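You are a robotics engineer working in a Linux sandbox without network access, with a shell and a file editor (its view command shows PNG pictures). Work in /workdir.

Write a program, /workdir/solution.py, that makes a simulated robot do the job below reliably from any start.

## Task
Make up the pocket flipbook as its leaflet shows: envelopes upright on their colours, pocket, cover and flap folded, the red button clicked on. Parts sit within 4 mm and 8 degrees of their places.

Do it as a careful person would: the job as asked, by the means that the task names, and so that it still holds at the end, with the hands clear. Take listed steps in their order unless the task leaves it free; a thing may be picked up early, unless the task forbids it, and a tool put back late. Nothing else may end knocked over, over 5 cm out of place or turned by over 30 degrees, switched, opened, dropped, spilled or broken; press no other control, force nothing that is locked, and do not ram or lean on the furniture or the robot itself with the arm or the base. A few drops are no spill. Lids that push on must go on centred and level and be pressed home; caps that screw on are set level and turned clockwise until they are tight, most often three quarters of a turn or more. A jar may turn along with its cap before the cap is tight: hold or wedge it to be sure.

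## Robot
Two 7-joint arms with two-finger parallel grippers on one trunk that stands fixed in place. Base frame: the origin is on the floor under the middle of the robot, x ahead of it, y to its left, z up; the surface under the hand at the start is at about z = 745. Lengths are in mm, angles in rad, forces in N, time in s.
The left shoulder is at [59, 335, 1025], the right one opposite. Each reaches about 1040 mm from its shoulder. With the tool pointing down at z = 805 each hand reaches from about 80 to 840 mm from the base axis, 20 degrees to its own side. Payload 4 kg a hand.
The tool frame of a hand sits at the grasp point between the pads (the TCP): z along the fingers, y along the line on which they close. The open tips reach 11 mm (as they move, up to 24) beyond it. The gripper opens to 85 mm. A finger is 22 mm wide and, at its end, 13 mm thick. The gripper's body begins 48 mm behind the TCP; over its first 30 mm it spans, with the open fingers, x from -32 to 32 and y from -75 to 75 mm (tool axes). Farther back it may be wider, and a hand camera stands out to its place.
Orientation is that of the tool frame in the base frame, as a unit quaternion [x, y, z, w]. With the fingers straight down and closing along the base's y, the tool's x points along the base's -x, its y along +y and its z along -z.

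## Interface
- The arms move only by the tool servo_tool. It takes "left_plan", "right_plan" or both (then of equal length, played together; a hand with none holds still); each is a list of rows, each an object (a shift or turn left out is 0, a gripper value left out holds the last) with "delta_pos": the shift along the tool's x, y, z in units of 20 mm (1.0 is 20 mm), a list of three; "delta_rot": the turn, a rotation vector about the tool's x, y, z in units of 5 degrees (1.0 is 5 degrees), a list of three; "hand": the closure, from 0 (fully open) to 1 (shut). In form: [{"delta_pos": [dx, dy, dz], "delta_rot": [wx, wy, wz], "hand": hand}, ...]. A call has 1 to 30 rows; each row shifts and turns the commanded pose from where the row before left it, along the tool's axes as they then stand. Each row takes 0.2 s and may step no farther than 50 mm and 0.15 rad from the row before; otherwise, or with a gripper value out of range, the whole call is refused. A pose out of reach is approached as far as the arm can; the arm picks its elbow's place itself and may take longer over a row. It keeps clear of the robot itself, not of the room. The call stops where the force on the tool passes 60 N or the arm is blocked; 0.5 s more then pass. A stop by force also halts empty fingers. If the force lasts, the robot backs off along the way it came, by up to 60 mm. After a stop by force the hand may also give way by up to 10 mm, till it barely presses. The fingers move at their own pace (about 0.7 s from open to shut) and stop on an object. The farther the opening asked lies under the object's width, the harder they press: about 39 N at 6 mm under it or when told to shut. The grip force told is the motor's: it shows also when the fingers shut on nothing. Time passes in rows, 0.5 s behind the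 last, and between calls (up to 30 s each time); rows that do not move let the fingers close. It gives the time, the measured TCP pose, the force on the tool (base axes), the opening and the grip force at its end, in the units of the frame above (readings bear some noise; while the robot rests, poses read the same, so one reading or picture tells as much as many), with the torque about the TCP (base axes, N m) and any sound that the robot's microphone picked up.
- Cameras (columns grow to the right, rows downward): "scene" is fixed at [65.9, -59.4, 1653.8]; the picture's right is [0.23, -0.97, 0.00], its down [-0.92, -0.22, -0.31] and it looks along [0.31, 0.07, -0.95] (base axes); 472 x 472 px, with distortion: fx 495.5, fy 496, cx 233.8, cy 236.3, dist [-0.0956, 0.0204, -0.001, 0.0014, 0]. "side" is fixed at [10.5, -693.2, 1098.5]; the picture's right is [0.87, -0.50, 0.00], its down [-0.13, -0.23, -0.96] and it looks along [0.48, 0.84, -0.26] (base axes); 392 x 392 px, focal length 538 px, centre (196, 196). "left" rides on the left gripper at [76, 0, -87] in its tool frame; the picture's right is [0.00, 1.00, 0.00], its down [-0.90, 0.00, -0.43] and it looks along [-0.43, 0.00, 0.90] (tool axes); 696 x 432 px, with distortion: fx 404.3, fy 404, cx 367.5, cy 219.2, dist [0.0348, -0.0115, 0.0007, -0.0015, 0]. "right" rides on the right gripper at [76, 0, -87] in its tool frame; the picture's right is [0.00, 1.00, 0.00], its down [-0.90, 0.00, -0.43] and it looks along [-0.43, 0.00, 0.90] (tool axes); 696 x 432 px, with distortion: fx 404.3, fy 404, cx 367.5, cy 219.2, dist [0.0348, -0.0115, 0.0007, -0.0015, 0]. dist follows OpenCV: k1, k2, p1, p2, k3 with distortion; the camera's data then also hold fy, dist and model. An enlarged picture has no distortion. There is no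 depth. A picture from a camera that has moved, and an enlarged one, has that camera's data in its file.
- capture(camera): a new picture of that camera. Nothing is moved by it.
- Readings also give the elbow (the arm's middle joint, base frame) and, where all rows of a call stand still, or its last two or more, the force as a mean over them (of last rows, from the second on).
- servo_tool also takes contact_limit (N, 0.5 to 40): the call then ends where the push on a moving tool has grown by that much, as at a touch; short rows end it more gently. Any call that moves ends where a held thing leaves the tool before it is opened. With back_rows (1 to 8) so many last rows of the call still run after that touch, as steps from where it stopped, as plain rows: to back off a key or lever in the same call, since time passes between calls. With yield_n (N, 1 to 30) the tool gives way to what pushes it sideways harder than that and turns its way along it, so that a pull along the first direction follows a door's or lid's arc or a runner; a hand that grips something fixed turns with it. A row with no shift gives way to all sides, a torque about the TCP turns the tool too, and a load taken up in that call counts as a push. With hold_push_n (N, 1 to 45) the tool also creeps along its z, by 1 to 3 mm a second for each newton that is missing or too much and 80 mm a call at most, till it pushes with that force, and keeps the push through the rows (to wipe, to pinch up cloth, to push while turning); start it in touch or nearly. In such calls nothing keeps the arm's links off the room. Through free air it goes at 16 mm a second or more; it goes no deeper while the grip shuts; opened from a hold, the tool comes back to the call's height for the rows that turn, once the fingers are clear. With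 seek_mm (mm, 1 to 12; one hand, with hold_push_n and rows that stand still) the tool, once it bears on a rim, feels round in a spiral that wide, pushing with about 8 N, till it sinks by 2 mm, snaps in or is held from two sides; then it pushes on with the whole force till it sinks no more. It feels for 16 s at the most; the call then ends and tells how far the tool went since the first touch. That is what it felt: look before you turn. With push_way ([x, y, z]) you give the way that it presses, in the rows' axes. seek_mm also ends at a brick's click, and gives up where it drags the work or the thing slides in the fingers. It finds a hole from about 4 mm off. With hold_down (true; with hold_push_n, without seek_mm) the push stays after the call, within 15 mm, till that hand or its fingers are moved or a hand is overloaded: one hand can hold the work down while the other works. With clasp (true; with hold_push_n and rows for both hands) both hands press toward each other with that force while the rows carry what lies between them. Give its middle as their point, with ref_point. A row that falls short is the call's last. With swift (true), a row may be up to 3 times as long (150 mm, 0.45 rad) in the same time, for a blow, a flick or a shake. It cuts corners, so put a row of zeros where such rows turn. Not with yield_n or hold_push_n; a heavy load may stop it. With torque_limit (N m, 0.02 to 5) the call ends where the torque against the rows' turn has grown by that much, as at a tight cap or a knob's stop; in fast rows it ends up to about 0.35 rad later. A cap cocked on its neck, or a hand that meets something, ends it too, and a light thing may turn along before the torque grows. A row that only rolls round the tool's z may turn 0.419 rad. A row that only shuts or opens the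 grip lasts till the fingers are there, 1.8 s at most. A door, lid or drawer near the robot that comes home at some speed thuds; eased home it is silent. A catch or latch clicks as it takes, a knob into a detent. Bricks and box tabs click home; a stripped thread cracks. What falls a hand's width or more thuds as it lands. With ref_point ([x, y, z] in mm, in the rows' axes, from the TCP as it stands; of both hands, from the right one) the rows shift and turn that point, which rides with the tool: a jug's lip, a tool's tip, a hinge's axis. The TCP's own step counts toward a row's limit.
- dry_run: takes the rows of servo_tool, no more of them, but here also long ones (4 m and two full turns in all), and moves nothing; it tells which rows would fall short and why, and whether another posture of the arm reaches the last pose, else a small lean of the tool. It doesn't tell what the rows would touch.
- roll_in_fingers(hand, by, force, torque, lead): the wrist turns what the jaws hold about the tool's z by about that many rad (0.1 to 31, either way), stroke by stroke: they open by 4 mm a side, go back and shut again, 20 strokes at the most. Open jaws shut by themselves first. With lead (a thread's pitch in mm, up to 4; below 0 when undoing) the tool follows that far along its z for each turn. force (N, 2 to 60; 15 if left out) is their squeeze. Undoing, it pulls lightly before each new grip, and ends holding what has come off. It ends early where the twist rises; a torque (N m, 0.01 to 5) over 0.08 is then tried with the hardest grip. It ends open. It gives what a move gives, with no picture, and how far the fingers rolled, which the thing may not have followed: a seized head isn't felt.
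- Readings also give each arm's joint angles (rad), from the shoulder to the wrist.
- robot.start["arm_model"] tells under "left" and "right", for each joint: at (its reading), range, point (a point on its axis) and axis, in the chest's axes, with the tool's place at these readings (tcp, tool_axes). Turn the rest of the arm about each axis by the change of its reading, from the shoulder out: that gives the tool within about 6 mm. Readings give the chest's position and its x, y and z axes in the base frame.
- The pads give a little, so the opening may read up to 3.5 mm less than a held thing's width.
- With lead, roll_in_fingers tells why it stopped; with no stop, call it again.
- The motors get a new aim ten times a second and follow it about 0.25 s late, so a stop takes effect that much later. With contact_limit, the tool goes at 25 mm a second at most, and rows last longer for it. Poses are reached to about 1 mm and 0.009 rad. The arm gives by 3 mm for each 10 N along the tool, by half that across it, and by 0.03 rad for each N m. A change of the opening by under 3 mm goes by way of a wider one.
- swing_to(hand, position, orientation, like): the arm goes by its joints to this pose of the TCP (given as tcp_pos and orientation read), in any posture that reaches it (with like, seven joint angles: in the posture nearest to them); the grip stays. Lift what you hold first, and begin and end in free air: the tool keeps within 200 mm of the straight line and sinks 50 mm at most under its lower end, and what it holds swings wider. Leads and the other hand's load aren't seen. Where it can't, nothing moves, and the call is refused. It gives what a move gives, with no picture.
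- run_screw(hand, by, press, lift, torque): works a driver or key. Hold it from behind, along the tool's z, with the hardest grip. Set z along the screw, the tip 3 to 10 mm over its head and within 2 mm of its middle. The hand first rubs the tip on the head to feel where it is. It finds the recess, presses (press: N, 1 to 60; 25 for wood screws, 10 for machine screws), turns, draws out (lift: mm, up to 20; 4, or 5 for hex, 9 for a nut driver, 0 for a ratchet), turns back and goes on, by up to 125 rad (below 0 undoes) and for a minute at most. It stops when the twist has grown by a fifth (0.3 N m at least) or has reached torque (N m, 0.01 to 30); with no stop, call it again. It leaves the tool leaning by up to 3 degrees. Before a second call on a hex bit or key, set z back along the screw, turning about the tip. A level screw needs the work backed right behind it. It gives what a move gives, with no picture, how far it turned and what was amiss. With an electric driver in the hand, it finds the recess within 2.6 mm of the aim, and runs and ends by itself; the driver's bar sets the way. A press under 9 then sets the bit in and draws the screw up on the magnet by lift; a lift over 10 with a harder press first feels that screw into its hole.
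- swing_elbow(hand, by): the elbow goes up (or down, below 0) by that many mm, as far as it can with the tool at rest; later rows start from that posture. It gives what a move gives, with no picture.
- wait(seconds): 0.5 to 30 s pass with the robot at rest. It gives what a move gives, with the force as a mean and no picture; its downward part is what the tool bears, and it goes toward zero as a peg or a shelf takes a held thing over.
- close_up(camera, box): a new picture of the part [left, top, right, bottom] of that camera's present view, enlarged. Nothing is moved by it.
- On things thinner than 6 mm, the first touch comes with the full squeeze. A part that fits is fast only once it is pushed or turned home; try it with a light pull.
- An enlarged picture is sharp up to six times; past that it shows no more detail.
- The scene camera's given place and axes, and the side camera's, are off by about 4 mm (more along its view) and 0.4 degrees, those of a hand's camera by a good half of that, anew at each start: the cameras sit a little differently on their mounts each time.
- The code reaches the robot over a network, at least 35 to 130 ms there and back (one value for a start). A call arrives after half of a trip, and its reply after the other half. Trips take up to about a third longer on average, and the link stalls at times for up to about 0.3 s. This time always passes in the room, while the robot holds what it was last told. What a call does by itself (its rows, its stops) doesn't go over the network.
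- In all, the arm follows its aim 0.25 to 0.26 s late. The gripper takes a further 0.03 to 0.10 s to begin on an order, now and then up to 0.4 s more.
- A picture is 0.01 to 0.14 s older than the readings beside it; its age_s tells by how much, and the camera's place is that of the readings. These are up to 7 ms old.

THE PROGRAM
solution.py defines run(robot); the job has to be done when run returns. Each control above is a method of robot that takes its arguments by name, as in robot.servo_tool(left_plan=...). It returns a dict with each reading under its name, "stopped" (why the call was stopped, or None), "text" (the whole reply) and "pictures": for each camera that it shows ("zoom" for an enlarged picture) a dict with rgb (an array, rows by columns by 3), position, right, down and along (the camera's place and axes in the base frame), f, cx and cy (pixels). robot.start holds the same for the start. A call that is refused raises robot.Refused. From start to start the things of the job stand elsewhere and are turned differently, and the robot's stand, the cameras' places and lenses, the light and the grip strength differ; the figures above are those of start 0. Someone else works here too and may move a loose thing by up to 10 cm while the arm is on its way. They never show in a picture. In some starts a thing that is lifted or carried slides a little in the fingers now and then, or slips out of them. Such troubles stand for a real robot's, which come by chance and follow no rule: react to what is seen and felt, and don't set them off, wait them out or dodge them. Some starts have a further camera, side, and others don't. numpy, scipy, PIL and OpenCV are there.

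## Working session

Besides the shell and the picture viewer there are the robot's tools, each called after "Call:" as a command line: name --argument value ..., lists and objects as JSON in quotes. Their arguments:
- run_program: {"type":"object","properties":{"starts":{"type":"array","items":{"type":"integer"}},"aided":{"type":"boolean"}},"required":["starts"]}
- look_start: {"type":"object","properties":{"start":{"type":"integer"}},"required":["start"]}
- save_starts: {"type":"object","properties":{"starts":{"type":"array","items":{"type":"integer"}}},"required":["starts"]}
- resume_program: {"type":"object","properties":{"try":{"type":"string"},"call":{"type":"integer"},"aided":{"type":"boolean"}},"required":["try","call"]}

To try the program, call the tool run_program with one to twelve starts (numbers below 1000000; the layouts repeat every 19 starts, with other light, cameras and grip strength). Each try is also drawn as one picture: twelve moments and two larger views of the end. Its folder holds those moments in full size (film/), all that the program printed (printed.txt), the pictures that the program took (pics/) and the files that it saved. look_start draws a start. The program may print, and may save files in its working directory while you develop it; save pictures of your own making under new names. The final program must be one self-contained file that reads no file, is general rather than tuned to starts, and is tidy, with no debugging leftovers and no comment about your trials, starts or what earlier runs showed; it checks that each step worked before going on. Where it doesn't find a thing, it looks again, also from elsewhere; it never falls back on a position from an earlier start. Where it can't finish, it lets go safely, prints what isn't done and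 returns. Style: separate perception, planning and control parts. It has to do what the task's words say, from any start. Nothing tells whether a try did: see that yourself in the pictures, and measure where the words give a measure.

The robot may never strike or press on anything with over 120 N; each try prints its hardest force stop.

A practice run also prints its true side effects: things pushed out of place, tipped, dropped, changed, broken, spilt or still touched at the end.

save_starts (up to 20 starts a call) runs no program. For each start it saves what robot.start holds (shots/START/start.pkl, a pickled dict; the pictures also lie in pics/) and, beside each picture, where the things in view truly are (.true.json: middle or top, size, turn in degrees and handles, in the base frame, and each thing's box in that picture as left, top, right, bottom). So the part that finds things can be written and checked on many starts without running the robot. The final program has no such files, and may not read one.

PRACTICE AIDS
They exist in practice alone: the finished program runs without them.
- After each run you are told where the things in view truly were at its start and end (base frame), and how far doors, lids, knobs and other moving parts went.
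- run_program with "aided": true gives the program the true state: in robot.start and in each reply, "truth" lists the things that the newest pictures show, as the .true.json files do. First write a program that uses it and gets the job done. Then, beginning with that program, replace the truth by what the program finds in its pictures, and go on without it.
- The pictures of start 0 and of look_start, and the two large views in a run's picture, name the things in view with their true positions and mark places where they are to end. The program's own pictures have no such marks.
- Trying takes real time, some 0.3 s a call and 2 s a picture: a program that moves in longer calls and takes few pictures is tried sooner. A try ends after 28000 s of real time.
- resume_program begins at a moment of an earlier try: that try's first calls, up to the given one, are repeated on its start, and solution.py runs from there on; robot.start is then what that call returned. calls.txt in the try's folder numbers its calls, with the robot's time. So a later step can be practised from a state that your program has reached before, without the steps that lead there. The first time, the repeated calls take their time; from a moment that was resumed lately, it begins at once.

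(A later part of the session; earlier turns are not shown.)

```bash
cd /workdir && cmp solution.py old/final_108.py && echo same && wc -l solution.py && ls runs | tail -15
```

```text
same
2123 solution.py
106_start7
106_start9
107_start221
108_start224
108_start225
108_start226
108_start227
108_start228
108_start229
108_start230
108_start231
108_start232
108_start233
108_start234
108_start235
run 059: gusset squaring in (final 56..72), cover overdrive 98 lands 73..97 OK. cream fallen on book NOT seen (paleness), false positive on blue patch
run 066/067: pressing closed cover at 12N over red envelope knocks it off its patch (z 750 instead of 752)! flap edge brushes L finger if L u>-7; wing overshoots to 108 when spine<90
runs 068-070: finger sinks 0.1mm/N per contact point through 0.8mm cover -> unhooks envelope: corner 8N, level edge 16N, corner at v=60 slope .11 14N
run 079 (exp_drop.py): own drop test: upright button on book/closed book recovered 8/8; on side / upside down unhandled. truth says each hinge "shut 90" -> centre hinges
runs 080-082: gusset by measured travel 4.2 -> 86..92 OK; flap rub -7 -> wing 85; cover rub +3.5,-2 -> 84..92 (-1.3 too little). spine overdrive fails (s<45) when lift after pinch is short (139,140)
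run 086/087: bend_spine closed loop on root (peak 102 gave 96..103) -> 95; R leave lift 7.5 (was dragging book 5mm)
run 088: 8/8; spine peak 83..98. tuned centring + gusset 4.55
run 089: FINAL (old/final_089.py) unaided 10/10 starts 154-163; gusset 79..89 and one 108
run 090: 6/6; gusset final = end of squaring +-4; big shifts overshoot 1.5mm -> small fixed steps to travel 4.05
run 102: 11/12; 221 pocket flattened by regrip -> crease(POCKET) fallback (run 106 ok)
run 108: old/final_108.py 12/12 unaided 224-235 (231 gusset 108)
```

View /workdir/runs/108_start231/film.png

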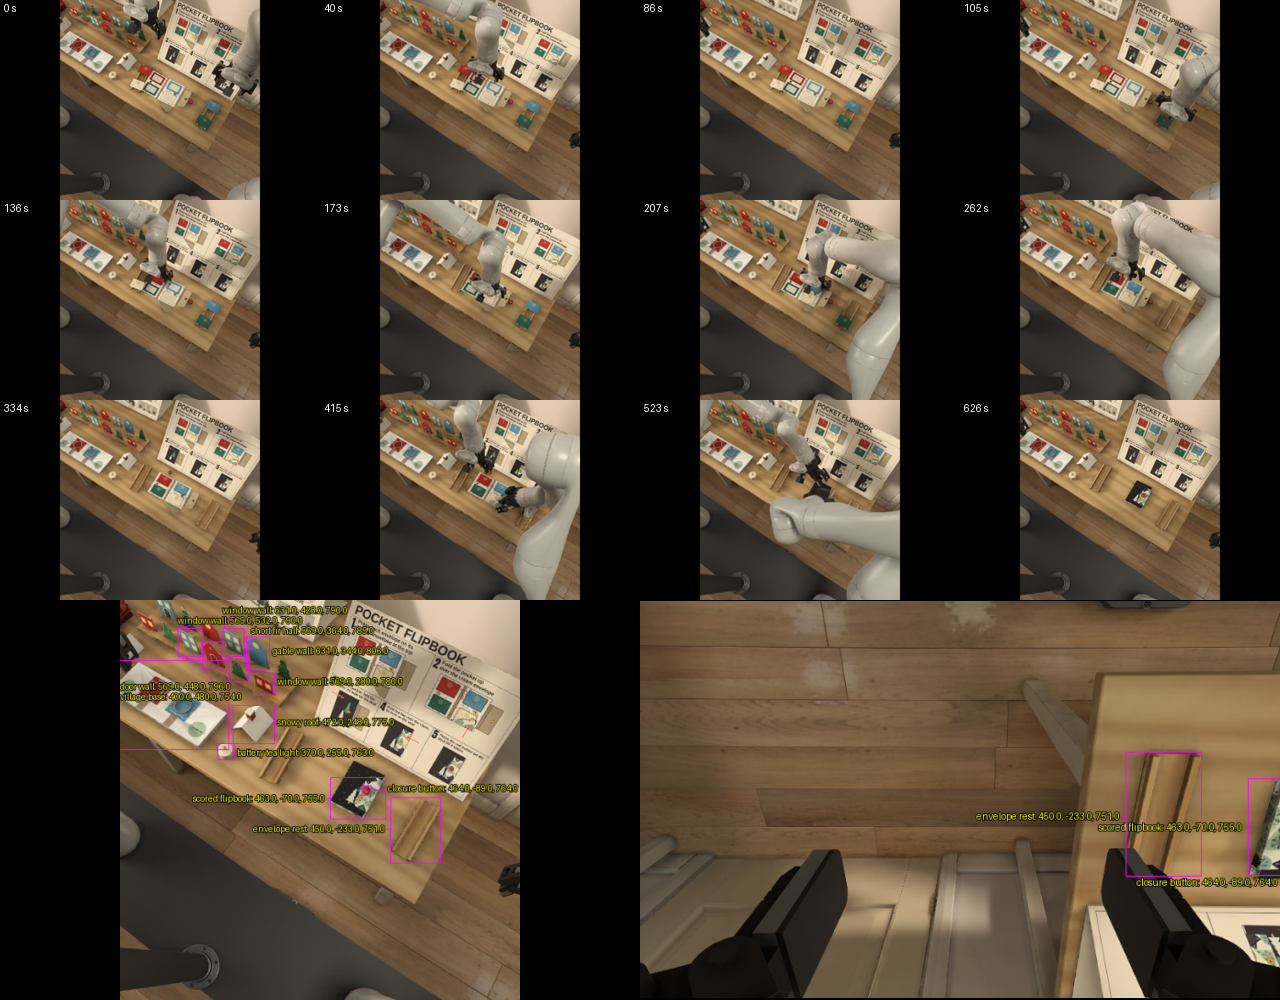

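```bash
cd /workdir && ls; ls runs/108_start231; cat runs/108_start231/printed.txt | head -40; for s in 224 225 226 227 228 229 230 231 232 233 234 235; do echo "== $s $(wc -l < runs/108_start$s/calls.txt) calls"; cat runs/108_start$s/printed.txt | head -10; grep -c -i "left the" runs/108_start$s/calls.txt; done
```

```text
build.py
calsets.pkl
coll.py
collect.py
cs.py
cv.sh
d1.py
dev.py
dr.sh
e1.py
ed.py
exp.py
exp_a.py
exp_d.py
exp_drop.py
exp_e.py
exp_fine.py
exp_g.py
exp_h.py
exp_i.py
exp_j.py
exp_k.py
exp_m.py
exp_n.py
exp_p.py
exp_q.py
exp_rec.py
exp_sp.py
exp_sw.py
expl.py
fine.sh
fl.sh
hh.py
hs.sh
kin.py
lay.json
layouts.py
ld.sh
lg.sh
lib0.py
lib1.py
lq.sh
lx.sh
mk.sh
mkx.py
mock.py
mont.py
old
ov.py
pics
pk.sh
rectify.py
rp.py
runs
shots
solution.py
sp.sh
src
st.py
start0
t1.py
t10.py
t11.py
t12.py
t13.py
t14.py
t15.py
t16.py
t17.py
t18.py
t19.py
t2.py
t20.py
t21.py
t22.py
t23.py
t24.py
t25.py
t26.py
t27.py
t28.py
t29.py
t3.py
t30.py
t31.py
t32.py
t33.py
t34.py
t4.py
t5.py
t6.py
t7.py
t8.py
t9.py
top.py
view
wrap.py
calls.txt
film
film.png
pics
printed.txt
solution.py
The flipbook is made up.
== 224 314 calls
The flipbook is made up.
0
== 225 303 calls
The flipbook is made up.
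0
== 226 296 calls
The flipbook is made up.
0
== 227 326 calls
The flipbook is made up.
0
== 228 284 calls
The flipbook is made up.
0
== 229 290 calls
The flipbook is made up.
0
== 230 332 calls
The flipbook is made up.
0
== 231 310 calls
The flipbook is made up.
0
== 232 290 calls
The flipbook is made up.
0
== 233 282 calls
The flipbook is made up.
0
== 234 305 calls
The flipbook is made up.
0
== 235 292 calls
The flipbook is made up.
0
```

```bash
cd /workdir && cat src/f_job.py
```

```text
class Job:
    """The leaflet's steps."""

    def __init__(self, robot):
        self.room = Room()
        self.body = Body(robot, self.room)
        self.finder = Finder(robot, self.body, self.room)
        self.eyes, self.planner = self.finder.eyes, self.body.planner
        self.left, self.right = self.body.arms.values()
        self.goal, self.flap_azimuth = None, None
        self.carrier, self.taken_at, self.span = None, None, None

    @property
    def book(self):
        return self.finder.book

    def steps(self):
        return [("finding the parts", self.finder.survey), ("making room", self.make_room),
                *[("the " + LABELS[colour], partial(self.put_envelope, colour)) for colour in COLOURS],
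                ("the pocket", self.fold_pocket), ("the cover", self.fold_cover), ("the flap", self.fold_flap),
                ("the button", self.put_button), ("the last check", self.inspect)]

    def let_go(self):
        """Put back what is carried, and take both hands away."""
        if self.carrier:
            with suppress(Failed):
                self.body.approach(self.carrier, self.taken_at, None)
            self.carrier.touch(-100 * UP, 2, 4)
            self.release()
        for arm in (self.left, self.right):
            self.body.rise(arm, 70)
        for arm in (self.left, self.right):
            self.body.park(arm)

    # ---------------------------------------------------------------- taking things

    def reach_for(self, name, plan, hands=HANDS):
        """Bring a hand over a thing and see it from there. plan(thing) gives (hand, grip, span, later poses)."""
        for slack in (0, 0, 2, 4, 6, 8):
            guess = self.finder.things[name]
            hand, grip, span, later = plan(guess)
            arm = self.body.make_way(hand, hands)
            self.body.travel(arm, [backed(grip, 75), grip, *later], span + GRIP_PLAY)
            if not self.finder.see(name, self.eyes.view(hand)):
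                self.finder.find(name, hands)
                continue
            thing = self.finder.things[name]
            if thing.near(guess, 4 + slack if name in self.finder.lifted else 12, 15, 4 + slack):
                return arm, thing.pose(guess.local_pose(grip)), span
        raise Failed(f"the hand did not get over the {LABELS[name]}")

    def take(self, name, arm, grip, span):
        """Come down to a grip, close the fingers and lift; True if they then hold the thing."""
        arm.go(backed(grip, 22), step=25)
        if not self.finder.still_there(name, self.eyes.view(arm.name)):
            return False
        if name == "button":
            self.close_on_button(arm, grip)
        else:
            grip = self.close_on_envelope(arm, grip, span, 3 * (name in self.finder.lifted))
        self.finder.lifted.add(name)
        if arm.holds(span) and not arm.shift(22 * UP, step=8) and arm.holds(span):
            self.carrier, self.taken_at, self.span = arm, grip, span
            return True
        arm.grip(span + GRIP_PLAY)
        self.planner.balked.append(grip)
        return False

    def close_on_button(self, arm, grip):
        if not arm.go(grip, step=5, contact_limit=3):
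            arm.settle(grip)
            arm.grip(0)

    def close_on_envelope(self, arm, grip, span, doubt):
        """Close at a grip, or deeper by `doubt` if there is room; gives the grip that it came to.

        Where the ground is in the way, the fingers skim it and squeeze gently, lest they climb the envelope.
        One of them then holds the book down while the other peels the envelope off.
        """
        growth = tip_reach(span) - tip_reach(arm.width)
        if not arm.go(backed(grip, -doubt - growth), step=5, contact_limit=2.5):
            grip = backed(grip, -doubt / 2)
            arm.settle(grip)
            arm.grip(span - 4)
        elif (grip[0] - arm.pos) @ grip[1][:, 2] + growth < 7:
            arm.level()
            arm.go(backed((arm.aim, arm.aim_rot), growth - 0.3))
            arm.grip(span - 3)
            if arm.holds(span):
                arm.rock(np.sign((self.book.at([-45, 0, 0]) - arm.pos) @ arm.rot[:, 1]), 9, turn_step=0.03)
        return grip

    def still_carried(self, name):
        """Whether the thing is still between the fingers; if not, it is expected under the hand."""
        arm = self.carrier
        if not arm.holds(self.span):
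            turned = Rotation.from_matrix(arm.rot @ self.taken_at[1].T).as_euler("zyx", degrees=True)[0]
            self.finder.things[name] = Frame(*arm.pos[:2], self.finder.things[name].yaw + turned, 30)
            self.carrier = None
        return bool(self.carrier)

    def release(self, play=GRIP_PLAY):
        self.carrier.grip(self.span + play)
        self.body.rise(self.carrier)
        self.carrier = None

    # ---------------------------------------------------------------- making room

    def make_room(self, insist=False):
        """Put the book and the button where both hands can get at them. A hemmed-in button waits, unless it can't."""
        if not self.goal or self.goal.offset(self.book)[0] > 20:
            self.goal, self.flap_azimuth = self.planner.book_place(self.book)
        for _ in range(8):
            book, button = self.book, self.finder.things["button"]
            place = self.planner.button_place(button, book, self.goal, self.flap_azimuth)
            if place and (insist or button.height or self.staging_grip(button, place)[0] < 10):
                self.move_button(place)
            elif not place and self.planner.worth_sliding(book, self.goal, self.flap_azimuth):
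                self.slide_book(self.goal)
                self.finder.find_book()
                if book.near(self.book, 3, 1.5):
                    self.goal = self.book
            else:
                return

    def staging_grip(self, button, place):
        if self.finder.shut:
            return self.planner.button_grip(["right"], [button, place], 0, closed_book_blocks(self.book),
                                            self.body.beside(self.right))
        waiting = [thing for thing in self.finder.things.values() if thing.height == REST_TOP]
        return self.planner.button_grip(HANDS, [button, place], 0,
                                        open_book_blocks(self.book) + envelope_blocks(waiting))

    def move_button(self, place, hands=HANDS):
        def plan(button):
            _, hand, azimuth = self.staging_grip(button, place)
            grip, goal = (over_button(frame.origin, azimuth, 0) for frame in (button, place))
            return hand, grip, BUTTON_WIDTH, [goal]

        arm, grip, span = self.reach_for("button", plan, hands)
        if self.take("button", arm, grip, span):
            goal = place.origin + grip[0] - self.finder.things["button"].origin, grip[1]
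            arm.follow([raised(grip, 28), raised(goal, 28), raised(goal, 6)], step=20)
            if self.still_carried("button"):
                arm.touch(-14 * UP, 2)
                self.release()
                self.finder.things["button"] = place
        self.finder.find("button", hands)

    def slide_book(self, goal):
        """Drag the book along the table with two fingertips on its back."""
        book = self.book
        hand, grip = self.planner.slide_grip(book, goal)
        arm = self.body.make_way(hand)
        self.body.approach(arm, book.pose(grip), FULL_OPEN, [goal.pose(grip)], above=22)
        self.finder.see_book(self.eyes.view(hand))
        if book.offset(self.book)[0] < 5 and arm.touch(-28 * UP, 2):
            drag, turned = goal.at(grip[0]) - book.at(grip[0]), wrap(goal.yaw - book.yaw)
            lag, turn_lag = 1.5 * drag / max(1, np.linalg.norm(drag)), np.clip(1.5 * turned, -3.5, 3.5)
            arm.level()
            arm.press(6, along=[drag + lag], turned=turned + turn_lag)
            self.finder.book = goal
        self.body.rise(arm)

    # ---------------------------------------------------------------- the envelopes

    def put_envelope(self, colour):
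        def plan(envelope):
            target, ground = self.finder.slot(colour), self.finder.ground(colour)
            hand, grip, span = self.planner.envelope_grip(envelope, target, ground, self.may_cling(envelope))
            return hand, envelope.pose(grip), span, [target.pose(grip)]

        missed = False
        for _ in range(12):
            arm, *grip = self.reach_for(colour, plan)
            laid = self.finder.things[colour].near(self.finder.slot(colour), 2.5, 4, 3)
            if not laid and missed and self.drag_envelope(arm, colour):
                missed = False
            elif not laid:
                missed = not self.take(colour, arm, *grip)
                laid = not missed and self.lay_envelope(arm, colour)
            if laid and self.press_envelope(arm, colour):
                return
        raise Failed(f"the {LABELS[colour]} did not come to lie on its colour")

    def may_cling(self, envelope):
        return any(envelope.offset(self.finder.slot(colour))[0] < 25 for colour in COLOURS)

    def drag_envelope(self, arm, colour):
        """Draw a fallen envelope out into the open with the shut fingers; False if there is no way for it."""
        envelope = self.finder.things[colour]
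        shift = self.planner.drag(envelope, self.finder.ground(colour))
        if shift is None or colour not in self.finder.lifted or self.may_cling(envelope):
            return False
        arm.grip(0)
        arm.go(tips_at(envelope.origin + 14 * UP, arm.aim_rot), step=15)
        if arm.touch(-20 * UP, 1.5):
            arm.press(3, along=[shift])
            self.finder.things[colour] = Frame(*(envelope.origin + shift)[:2], envelope.yaw)
        self.body.rise(arm)
        return True

    def lay_envelope(self, arm, colour):
        """Carry an envelope to its colour and let it down; True if that was done."""
        def in_hand(points):
            return arm.pos + (points - grip[0]) @ grip[1] @ arm.rot.T

        grip = self.finder.things[colour].local_pose(self.taken_at)
        lookout = self.book.moved(*(31 * grip[1][:2, 0] - [45, 0]), 0, 35).pose(grip)
        for pose in (lookout, raised(lookout, 50)):
            arm.go(pose, step=25)
            if not self.still_carried(colour):
                return False
            view = self.eyes.view(arm.name)
            view.hide(in_hand(box_points((-31, 31), (-25, 25), (0, 3), 4)), 4)
            if self.finder.see_book(view):
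                break
        position, axes = self.finder.slot(colour).pose(grip)
        arm.follow([(position + 32 * UP, axes), (position + 13 * UP, axes)], step=20)
        snowflake = find_snowflake(self.eyes.view(arm.name), colour, in_hand(SNOWFLAKE), 14)
        if not self.still_carried(colour):
            return False
        slid = np.zeros(3) if snowflake is None else snowflake - in_hand(SNOWFLAKE)
        arm.settle((position - slid + 8 * UP, axes), step=10)
        arm.touch(-15 * UP, 2)
        self.release(7)
        self.finder.things[colour] = self.finder.slot(colour)
        return True

    def envelope_offset(self, colour, view):
        """How far the snowflake lies from where it belongs."""
        wanted = self.finder.slot(colour).at(SNOWFLAKE)
        snowflake = find_snowflake(view, colour, wanted, 12)
        return np.inf if snowflake is None else np.linalg.norm(snowflake - wanted)

    def press_envelope(self, arm, colour):
        view = self.eyes.view(arm.name)
        self.finder.see_book(view)
        if self.envelope_offset(colour, view) > 2.7:
            return False
        arm.grip(0)
        arm.go(tips_at(self.finder.slot(colour).at([0, 0, 10]), arm.aim_rot), step=15)
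        arm.touch(-16 * UP, 3)
        arm.press(9)
        self.body.rise(arm)
        return True

    # ---------------------------------------------------------------- the folds

    def way(self, poses):
        return [self.book.pose(pose) for pose in poses]

    def fold_pocket(self):
        """The left hand holds the book; the right one folds the pocket and keeps it down."""
        for _ in range(3):
            self.finder.find("button")
            self.finder.find_book()
            self.make_room(insist=True)
            self.body.approach(self.body.make_way("left"), self.book.pose(BOOK_HOLD), 0, above=12)
            if self.envelope_offset("cream", self.eyes.view("left")) < 6:
                self.left.hold(22, 20)
                self.sweep_pocket()
                self.left.shift(10 * UP, step=2)
                for view in self.finder.views_of_book(["left"]):
                    if self.finder.see_book(view) and shows_pocket_folded(view, self.book):
                        return
            self.let_go()
        raise Failed("the pocket did not fold over")

    def sweep_pocket(self):
        """Stand the pocket and its gusset up, and push it over. One that lies too flat is creased first."""
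        right = self.right
        if not self.lift_pocket():
            self.crease(right, POCKET, POCKET_CREASE, 24, (8, 65), [POCKET_HOLD, FLAP_HOLD])
            self.lift_pocket()
        right.follow(self.way(POCKET_STAND), step=5)
        self.square_gusset()
        right.follow(self.way(POCKET_SWEEP), step=5)
        right.hold(22)

    def lift_pocket(self):
        """Lift the pocket's edge with the side of a fingertip; True if the edge was felt and led it along its arc."""
        book, right = self.book, self.right
        self.body.approach(right, book.pose(POCKET_START), 0, self.way([POCKET_HOLD, FLAP_HOLD]))
        right.settle(book.pose(POCKET_START), step=4)
        if not right.touch(16 * book.v, 2, 1):
            return False
        edge = right.pos
        right.press(2.5, book.v, POCKET.arc(20, 50, 3) @ book.rot.T, lead=2)
        return 8.7 < (right.pos - edge) @ book.v < 16

    def square_gusset(self):
        """Bear on the foot of the upright pocket, and draw it up and in till the gusset under it stands upright."""
        def travel():
            return (right.pos - self.left.pos - start) @ inward

        right, inward = self.right, self.book.v
        right.touch(-6 * UP, 1.5, 1)
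        right.press(7, inward, lead=7)
        start = right.pos - self.left.pos
        for lift in (2, 1.5, 0.7, 0.5, 0.5):
            if travel() < GUSSET_LIFTED:
                right.press(7, inward, [lift * UP], step=1, lead=0)
        for _ in range(14):
            if travel() < GUSSET_UPRIGHT:
                right.shift(0.4 * inward + 0.22 * UP)

    def crease(self, arm, fold, pose, opening, angles, later):
        """Slide a fingertip along the table to a panel's edge and lift the edge, so that the panel stays raised."""
        book = self.book
        self.body.approach(arm, book.pose(pose), opening, self.way(later))
        arm.touch(-14 * UP, 1.5)
        inward = -book.rot @ fold.out
        arm.press(1.5, along=[(10 + 0.14 * fold.point(0, angles[0], fold.length, 0)[2]) * inward], step=2, lead=0)
        arm.press(2.5, inward, fold.arc(*angles, 8) @ book.rot.T, step=fold.length / 14, lead=1)

    def land(self, arm, fold, way, force, height, rubs, centring):
        """Lay a raised panel on the pin with the shut fingers; True once their tips have sunk to a height.

        A panel that stays on top of the pin is rubbed inward by each of `rubs` in turn, and at last let up again.
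        """
        inward = -self.book.rot @ fold.out
        arm.follow(way, step=2.5, contact_limit=3)
        arm.aim_rot = way[-1][1]
        arm.press(force, lead=6)
        start = arm.pos
        for rub in rubs:
            if arm.tip[2] > TABLE + height:
                arm.press(force, along=[1.2 * (rub - (arm.pos - start) @ inward) * inward], step=0.4, lead=1)
        if arm.tip[2] < TABLE + height:
            for distance in centring:
                arm.rub(force, inward, distance)
            return True
        arm.follow(way[-3::-1], step=3)
        return False

    def fold_cover(self):
        """The left hand stands the cover and its spine up, lays the cover on the pin and keeps it down."""
        left, right = self.left, self.right
        self.pinch_cover()
        self.bend_spine()
        right.shift(12 * UP, step=3)
        right.go(self.book.pose(raised(POCKET_TIP_HOLD, 8)), step=4)
        right.hold(14)
        left.grip(40)
        left.go(backed((left.aim, left.aim_rot), 46), step=10)
        left.follow(self.way(COVER_ROUND), step=12, width=0)
        left.trim()
        left.follow(self.way(COVER_SWEEP), step=5, contact_limit=2.5)
        right.shift(7.5 * UP, step=2)
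        right.follow(self.way(POCKET_LEAVE), step=4)
        right.hold(14, 24)
        way = self.way(COVER_LAND)
        if not any(self.land(left, COVER, way, 7, SHUT_COVER + 1, COVER_RUBS, COVER_CENTRING) for _ in range(3)):
            raise Failed("the cover's hole did not go on the stud")
        left.press(COVER_PRESS, stay=True)

    def bend_spine(self):
        """Carry the pinched cover round till its root, as the hand measures it, has stood the spine upright."""
        left, book = self.left, self.book
        lift = left.pos[2] - book.pose(COVER_RAISE[-1])[0][2]
        *rising, relaxed = (raised(pose, lift) for pose in self.way(SPINE_BEND))
        left.follow(rising, step=3)
        for _ in range(6):
            missing = (book.at(SPINE_PEAK) - left.pos - left.rot @ PINCHED_ROOT) @ book.u
            if missing > 0.5:
                left.shift(min(2, 0.7 * missing) * book.u, step=1)
        left.go(relaxed, step=3)

    def pinch_cover(self):
        """Get a finger under the cover, raise it, and take it between the fingers."""
        left = self.left
        for _ in range(3):
            if self.finder.cover_angle < 15:
                self.crease(left, COVER, COVER_CREASE, 64, (self.finder.cover_angle, 74), [COVER_FORK, COVER_HOLD])
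                left.shift(10 * self.book.rot @ COVER.along(70), step=4)
            else:
                self.body.approach(left, self.book.pose(COVER_RETURN[0]), 50, self.way([COVER_FORK, COVER_HOLD]))
            left.follow(self.way(COVER_RETURN), step=15, width=50)
            left.trim()
            left.follow(self.way(COVER_RAISE), step=5, contact_limit=5)
            left.trim()
            left.grip(0)
            if left.width > 3:
                return
            self.body.rise(left, 100)
            any(map(self.finder.see_book, self.finder.views_of_book(["left"])))
        raise Failed("the cover did not come between the fingers")

    def fold_flap(self):
        """The right hand stands the flap and its wing up, lays the flap on the pin and keeps it down."""
        right, sweep = self.right, flap_sweep(self.flap_azimuth)
        for _ in range(4):
            flap_is_down = right.tip[2] < TABLE + 11
            right.shift(10 * UP, step=3)
            self.follow_pin()
            if flap_is_down:
                self.crease(right, FLAP, FLAP_CREASE, 44, (8, 72), [FLAP_UPRIGHT])
            else:
                self.body.approach(right, self.book.pose(FLAP_CREASE), 44, self.way([FLAP_UPRIGHT]), above=4)
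            self.square_wing()
            self.follow_pin()
            self.body.approach(right, self.book.pose(sweep[0]), 0, self.way(sweep[1:]))
            right.settle(self.book.pose(sweep[0]), step=10)
            way = self.way(flap_landing(self.flap_azimuth))
            if self.land(right, FLAP, way, 6, SHUT_FLAP + 2.5, FLAP_RUBS, FLAP_CENTRING) \
                    and shows_book_shut(self.eyes.view("left"), self.book):
                right.press(8, stay=True)
                self.left.shift(12 * UP, step=3)
                self.finder.shut = True
                return
        raise Failed("the flap's hole did not go on the stud")

    def square_wing(self):
        """Bear on the foot of the raised flap, and carry it round till the wing stands upright."""
        right, book = self.right, self.book
        right.go(book.pose(FLAP_FOOT), step=4)
        right.touch(-6 * UP, 1.5, 1)
        right.press(3, -book.u, FLAP.arc(12, 90, 10, FLAP.strip) @ book.rot.T, step=2, lead=7)
        right.shift(10 * book.u, step=4)
        self.body.rise(right)

    def follow_pin(self):
        """Look at the pin, and take the book to have shifted with it."""
        near = self.book.at(PIN)
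        for pose in (None, *self.way(PIN_LOOKS)):
            if pose:
                self.body.travel(self.right, [pose], 50)
            pin = find_pin(self.eyes.view("right" if pose else "left", near), near, 10)
            if pin is not None:
                self.finder.book = Frame(*(self.book.origin + pin - near)[:2], self.book.yaw)
                return
        raise Failed("the stud does not show")

    # ---------------------------------------------------------------- the button

    def put_button(self):
        def plan(button):
            press = self.book.pose(button_press(self.flap_azimuth))
            cost, hand, azimuth = self.planner.button_grip(
                ["left"], [button], BUTTON_LEAN, closed_book_blocks(self.book), self.body.beside(self.left), press)
            if cost > 28:
                raise Failed("the left hand has no room at the button")
            return hand, over_button(button.origin, azimuth, BUTTON_LEAN), BUTTON_WIDTH, [press]

        for _ in range(6):
            try:
                left, grip, span = self.reach_for("button", plan, ["left"])
            except Failed:
                self.fetch_button()
                continue
            foot = grip[1].T @ (self.finder.things["button"].origin - grip[0])
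            if self.take("button", left, grip, span) and self.click_button(foot * [1, 0, 1]):
                self.release()
                return
        raise Failed("the button did not click on")

    def fetch_button(self):
        """The left hand keeps the cover down, while the right one leaves the flap to move a button that it hid."""
        def carrying(place):
            return self.staging_grip(button, place)[0] if self.book.local(place.origin)[1] < 0 else np.inf

        self.body.approach(self.left, self.book.pose(COVER_HOLD), 0)
        self.left.hold(COVER_PRESS)
        self.right.follow(self.way(flap_landing(self.flap_azimuth)[-3::-1]), step=3)
        self.finder.find("button", ["right"])
        button = self.finder.things["button"]
        if place := self.planner.button_place(button, self.book, self.book, self.flap_azimuth, carrying):
            self.move_button(place, ["right"])
        self.fold_flap()

    def click_button(self, foot):
        """Carry the button, whose foot is at a point of the tool's axes, to the pin and press it on."""
        left, press = self.left, self.book.pose(button_press(self.flap_azimuth))
        self.body.travel(left, [raised(press, 45), press])
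        for height in (25, 32, 20):
            left.settle(raised(press, height), step=10)
            if not self.still_carried("button"):
                return False
            near, position = self.book.at(PIN), left.pos + left.rot @ foot
            view = self.eyes.view("left", near + 8 * UP, 35)
            view.free[:] = 1
            pin = find_pin(view, near, 10)
            button = measure_button(view, Frame(*position[:2], 0, position[2] - TABLE), held=True)
            if pin is not None and button:
                foot = left.rot.T @ (button.origin - left.pos)
                return self.feel_for_pin((np.r_[pin[:2], TABLE + PIN[2] + 3] - press[1] @ foot, press[1]), foot)
        raise Failed("the stud and the button do not show")

    def feel_for_pin(self, start, foot):
        """Let the button down at one spot after another round a pose, and press where it sinks; True at the click."""
        left = self.left
        left.clicked = False
        for offset in PROBES:
            left.settle((start[0] + offset, start[1]), within=0.3, step=5)
            left.touch(-14 * UP, 2.5, 1)
            if left.clicked or (left.pos + left.rot @ foot)[2] - TABLE < PIN[2] - 2.5:
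                left.press(10, lead=5)
                if left.clicked:
                    return True
            left.go((np.r_[left.aim[:2], start[0][2]], start[1]), step=3)
            if not self.still_carried("button"):
                return False
        raise Failed("the button did not find the stud")

    def inspect(self):
        """With the hands off, see that the book stays shut and the button on its pin."""
        self.let_go()
        seat = self.book.moved(*PIN[:2], 0, BUTTON_SEAT)
        for view in self.finder.views_of_book(HANDS):
            button = measure_button(view, seat)
            if button and button.offset(seat)[0] < 10 and shows_book_shut(view, self.book):
                return self.let_go()
        raise Failed("the book does not show shut and buttoned")


def run(robot):
    job = Job(robot)
    steps = job.steps()
    for done, (_, step) in enumerate(steps):
        try:
            step()
        except (Failed, robot.Refused) as error:
            print(f"Stopped, as {error}. Not done: {', '.join(name for name, _ in steps[done:])}.")
            with suppress(Failed, robot.Refused):
                job.let_go()
            return
    print("The flipbook is made up.")
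```

```bash
cd /workdir && cat exp_m.py; echo ------; cat dr.sh; echo ------; cat exp_fine.py; echo ------; cat fine.sh; echo -----; cat build.py; echo ----; cat dev.py
```

```text
# own drop test: each envelope is let fall once on its way
DROPPED = set()
_lay = Job.lay_envelope
def lay_drop(self, arm, colour):
    if colour in DROPPED: return _lay(self, arm, colour)
    DROPPED.add(colour); rng = np.random.default_rng(int(self.book.origin[0] * 1000) + len(DROPPED))
    grip = self.finder.things[colour].local_pose(self.taken_at)
    end = self.book.moved(*(31 * grip[1][:2, 0] - [45, 0]), 0, 35).pose(grip); f = rng.uniform(0.15, 0.7)
    spin = Rotation.from_matrix(arm.aim_rot.T @ end[1]).as_rotvec()
    arm.go((arm.aim + f * (end[0] - arm.aim), arm.aim_rot @ Rotation.from_rotvec(f * spin).as_matrix()), step=25)
    arm.grip(self.span + 4); info('drop', c=self.book.local(arm.pos) * [1, 1, 0], r=60)
    print('   DROP', colour, [(self.book.local(t['centre']), t['tilt']) for t in INFO if 'hook' in t['name'] and np.linalg.norm((t['centre'] - arm.pos)[:2]) < 30][:1])
    return self.still_carried(colour)
Job.lay_envelope = lay_drop
------
for f in /workdir/runs/$1*/log.txt; do echo "-- $(echo $f | cut -d/ -f4)"; grep -hE "DROP|DRAG|FAILED|ALL DONE|# done9" $f | sed 's/(array//; s/  */ /g' | cut -c1-90; done
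------

import sys
FINE = ('square_gusset',)
_play = Arm.play
def play(self, rows, **k):
    r = _play(self, rows, **k); f = sys._getframe(1); names = []
    while f: names.append(f.f_code.co_name); f = f.f_back
    hit = [n for n in names if n in FINE]
    if hit:
        o = J.left if self is J.right else J.right
        builtins.print('  FINE', hit[0], self.name[0], np.round(J.book.local(self.tip), 2).tolist(), 'other', np.round(J.book.local(o.pos)[:2], 2).tolist(), 'F', np.round(self.force @ J.book.rot, 1).tolist(), end=' ', file=LOG)
        info('fine', r=60)
    return r
Arm.play = play
------
for f in /workdir/runs/$1*/log.txt; do echo $f | cut -d/ -f4; grep -E "FINE ($2)|# done|FAILED" $f | sed 's/  */ /g; s/ (r.*//; s/, /,/g; s/ FINE//; s/# fine//'; done
-----
"""build.py final | dev [first=K from=RUN last=K watch=a,b exp=file]"""
import sys,glob,base64,pickle,re
src=''.join(open(f).read() for f in sorted(glob.glob('/workdir/src/[a-f]_*.py')))
src=re.sub(r'\n{4,}','\n\n\n',src)
o=dict(a.split('=') for a in sys.argv[2:])
if sys.argv[1]=='dev':
    first=int(o.get('first',0)); st=''
    if 'from' in o:
        fs=[f for r in o['from'].split(',') for f in sorted(glob.glob(f"/workdir/runs/{r}*/state{first}.pkl"))]; S=[pickle.load(open(f,'rb')) for f in fs]
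        st=base64.b64encode(pickle.dumps(S)).decode(); print('resume',[(f.split('/')[3],s['n']) for f,s in zip(fs,S)])
    src+=f"\nFIRST={first};LAST={int(o.get('last',99))};WATCH={o.get('watch','').split(',')!r};STATE={st!r}\n"+open('/workdir/wrap.py').read()
    if 'exp' in o: src+=open(o['exp']).read()
compile(src,'solution.py','exec'); open('/workdir/solution.py','w').write(src)
----
import glob,pickle,json,os,time
from PIL import Image
exec(''.join(open(f).read() for f in sorted(glob.glob('/workdir/src/[a-f]_*.py'))))
np.set_printoptions(precision=2,suppress=True,linewidth=170)
from layouts import things
from mont import mont
def load(n):
    p=pickle.load(open(n+'.pkl','rb')); p['rgb']=np.array(Image.open(n+'.png').convert('RGB')); return p
SHOTS=sorted(int(os.path.basename(d)) for d in glob.glob('/workdir/shots/*'))
def shot(i,cam): return pickle.load(open(f'/workdir/shots/{i}/start.pkl','rb'))['pictures'][cam]
LAYT={}
def layout(i):
    i%=19
    if i in LAYT: return LAYT[i]
    T={}
    for k in SHOTS:
        if k%19==i:
            for t in things(k): T[t['name'],tuple(np.round(np.array(t['centre'])/4))]=t
    for f in glob.glob('/workdir/runs/*/out_*.pkl')+glob.glob('/workdir/runs/*/scene.pkl'):
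        if int(f.split('start')[1].split('/')[0])%19==i:
            for t in pickle.load(open(f,'rb'))['truth'] or []: T[t['name'],tuple(np.round(np.array(t['centre'])/4))]=t
    T=list(T.values()); fr=lambda t,h=0:Frame(*t['centre'][:2],t['yaw'],h); o={}
    o['book']=fr([t for t in T if t['name']=='scored flipbook'][0])
    env=sorted([t for t in T if 'hook' in t['name']],key=lambda t:-t['centre'][1])
    env=[t for k,t in enumerate(env) if all(np.linalg.norm(np.array(t['centre'])-e['centre'])>10 for e in env[:k])]
    for pair,names in((env[:2],('cream','red')),(env[2:],('green','blue'))):
        for t,n in zip(sorted(pair,key=lambda t:t['centre'][0]),names): o[n]=fr(t,13)
    o['button']=fr([t for t in T if 'button' in t['name']][0])
    l=[t for t in T if t['name']=='pocket flipbook leaflet']; o['leaflet']=fr(l[0]).moved(0,-96.5) if l else None
    o['all']=T; LAYT[i]=o; return o
CAM=np.array([[0,1,0],[-.902,0,-.431],[-.431,0,.902]]).T
def V_(f,corr=np.zeros(3),w=None):
    p=load(f); v=View(p,p.get('mount',np.eye(3)),np.r_[p.get('corr',corr),0,0,0][:5]); v.truth=p.get('truth')
    if 'hands' in p:
        for pose,wd in p['hands']: v.hide(skin(pose,wd),4)
    elif w is not None:
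        R=v.axes@CAM.T; v.hide(skin((p['position']-R@[76,0,-87],R),w),4)
    return v
def fm(F): return f'({F.origin[0]:.1f},{F.origin[1]:.1f},{F.yaw:.1f})'
```

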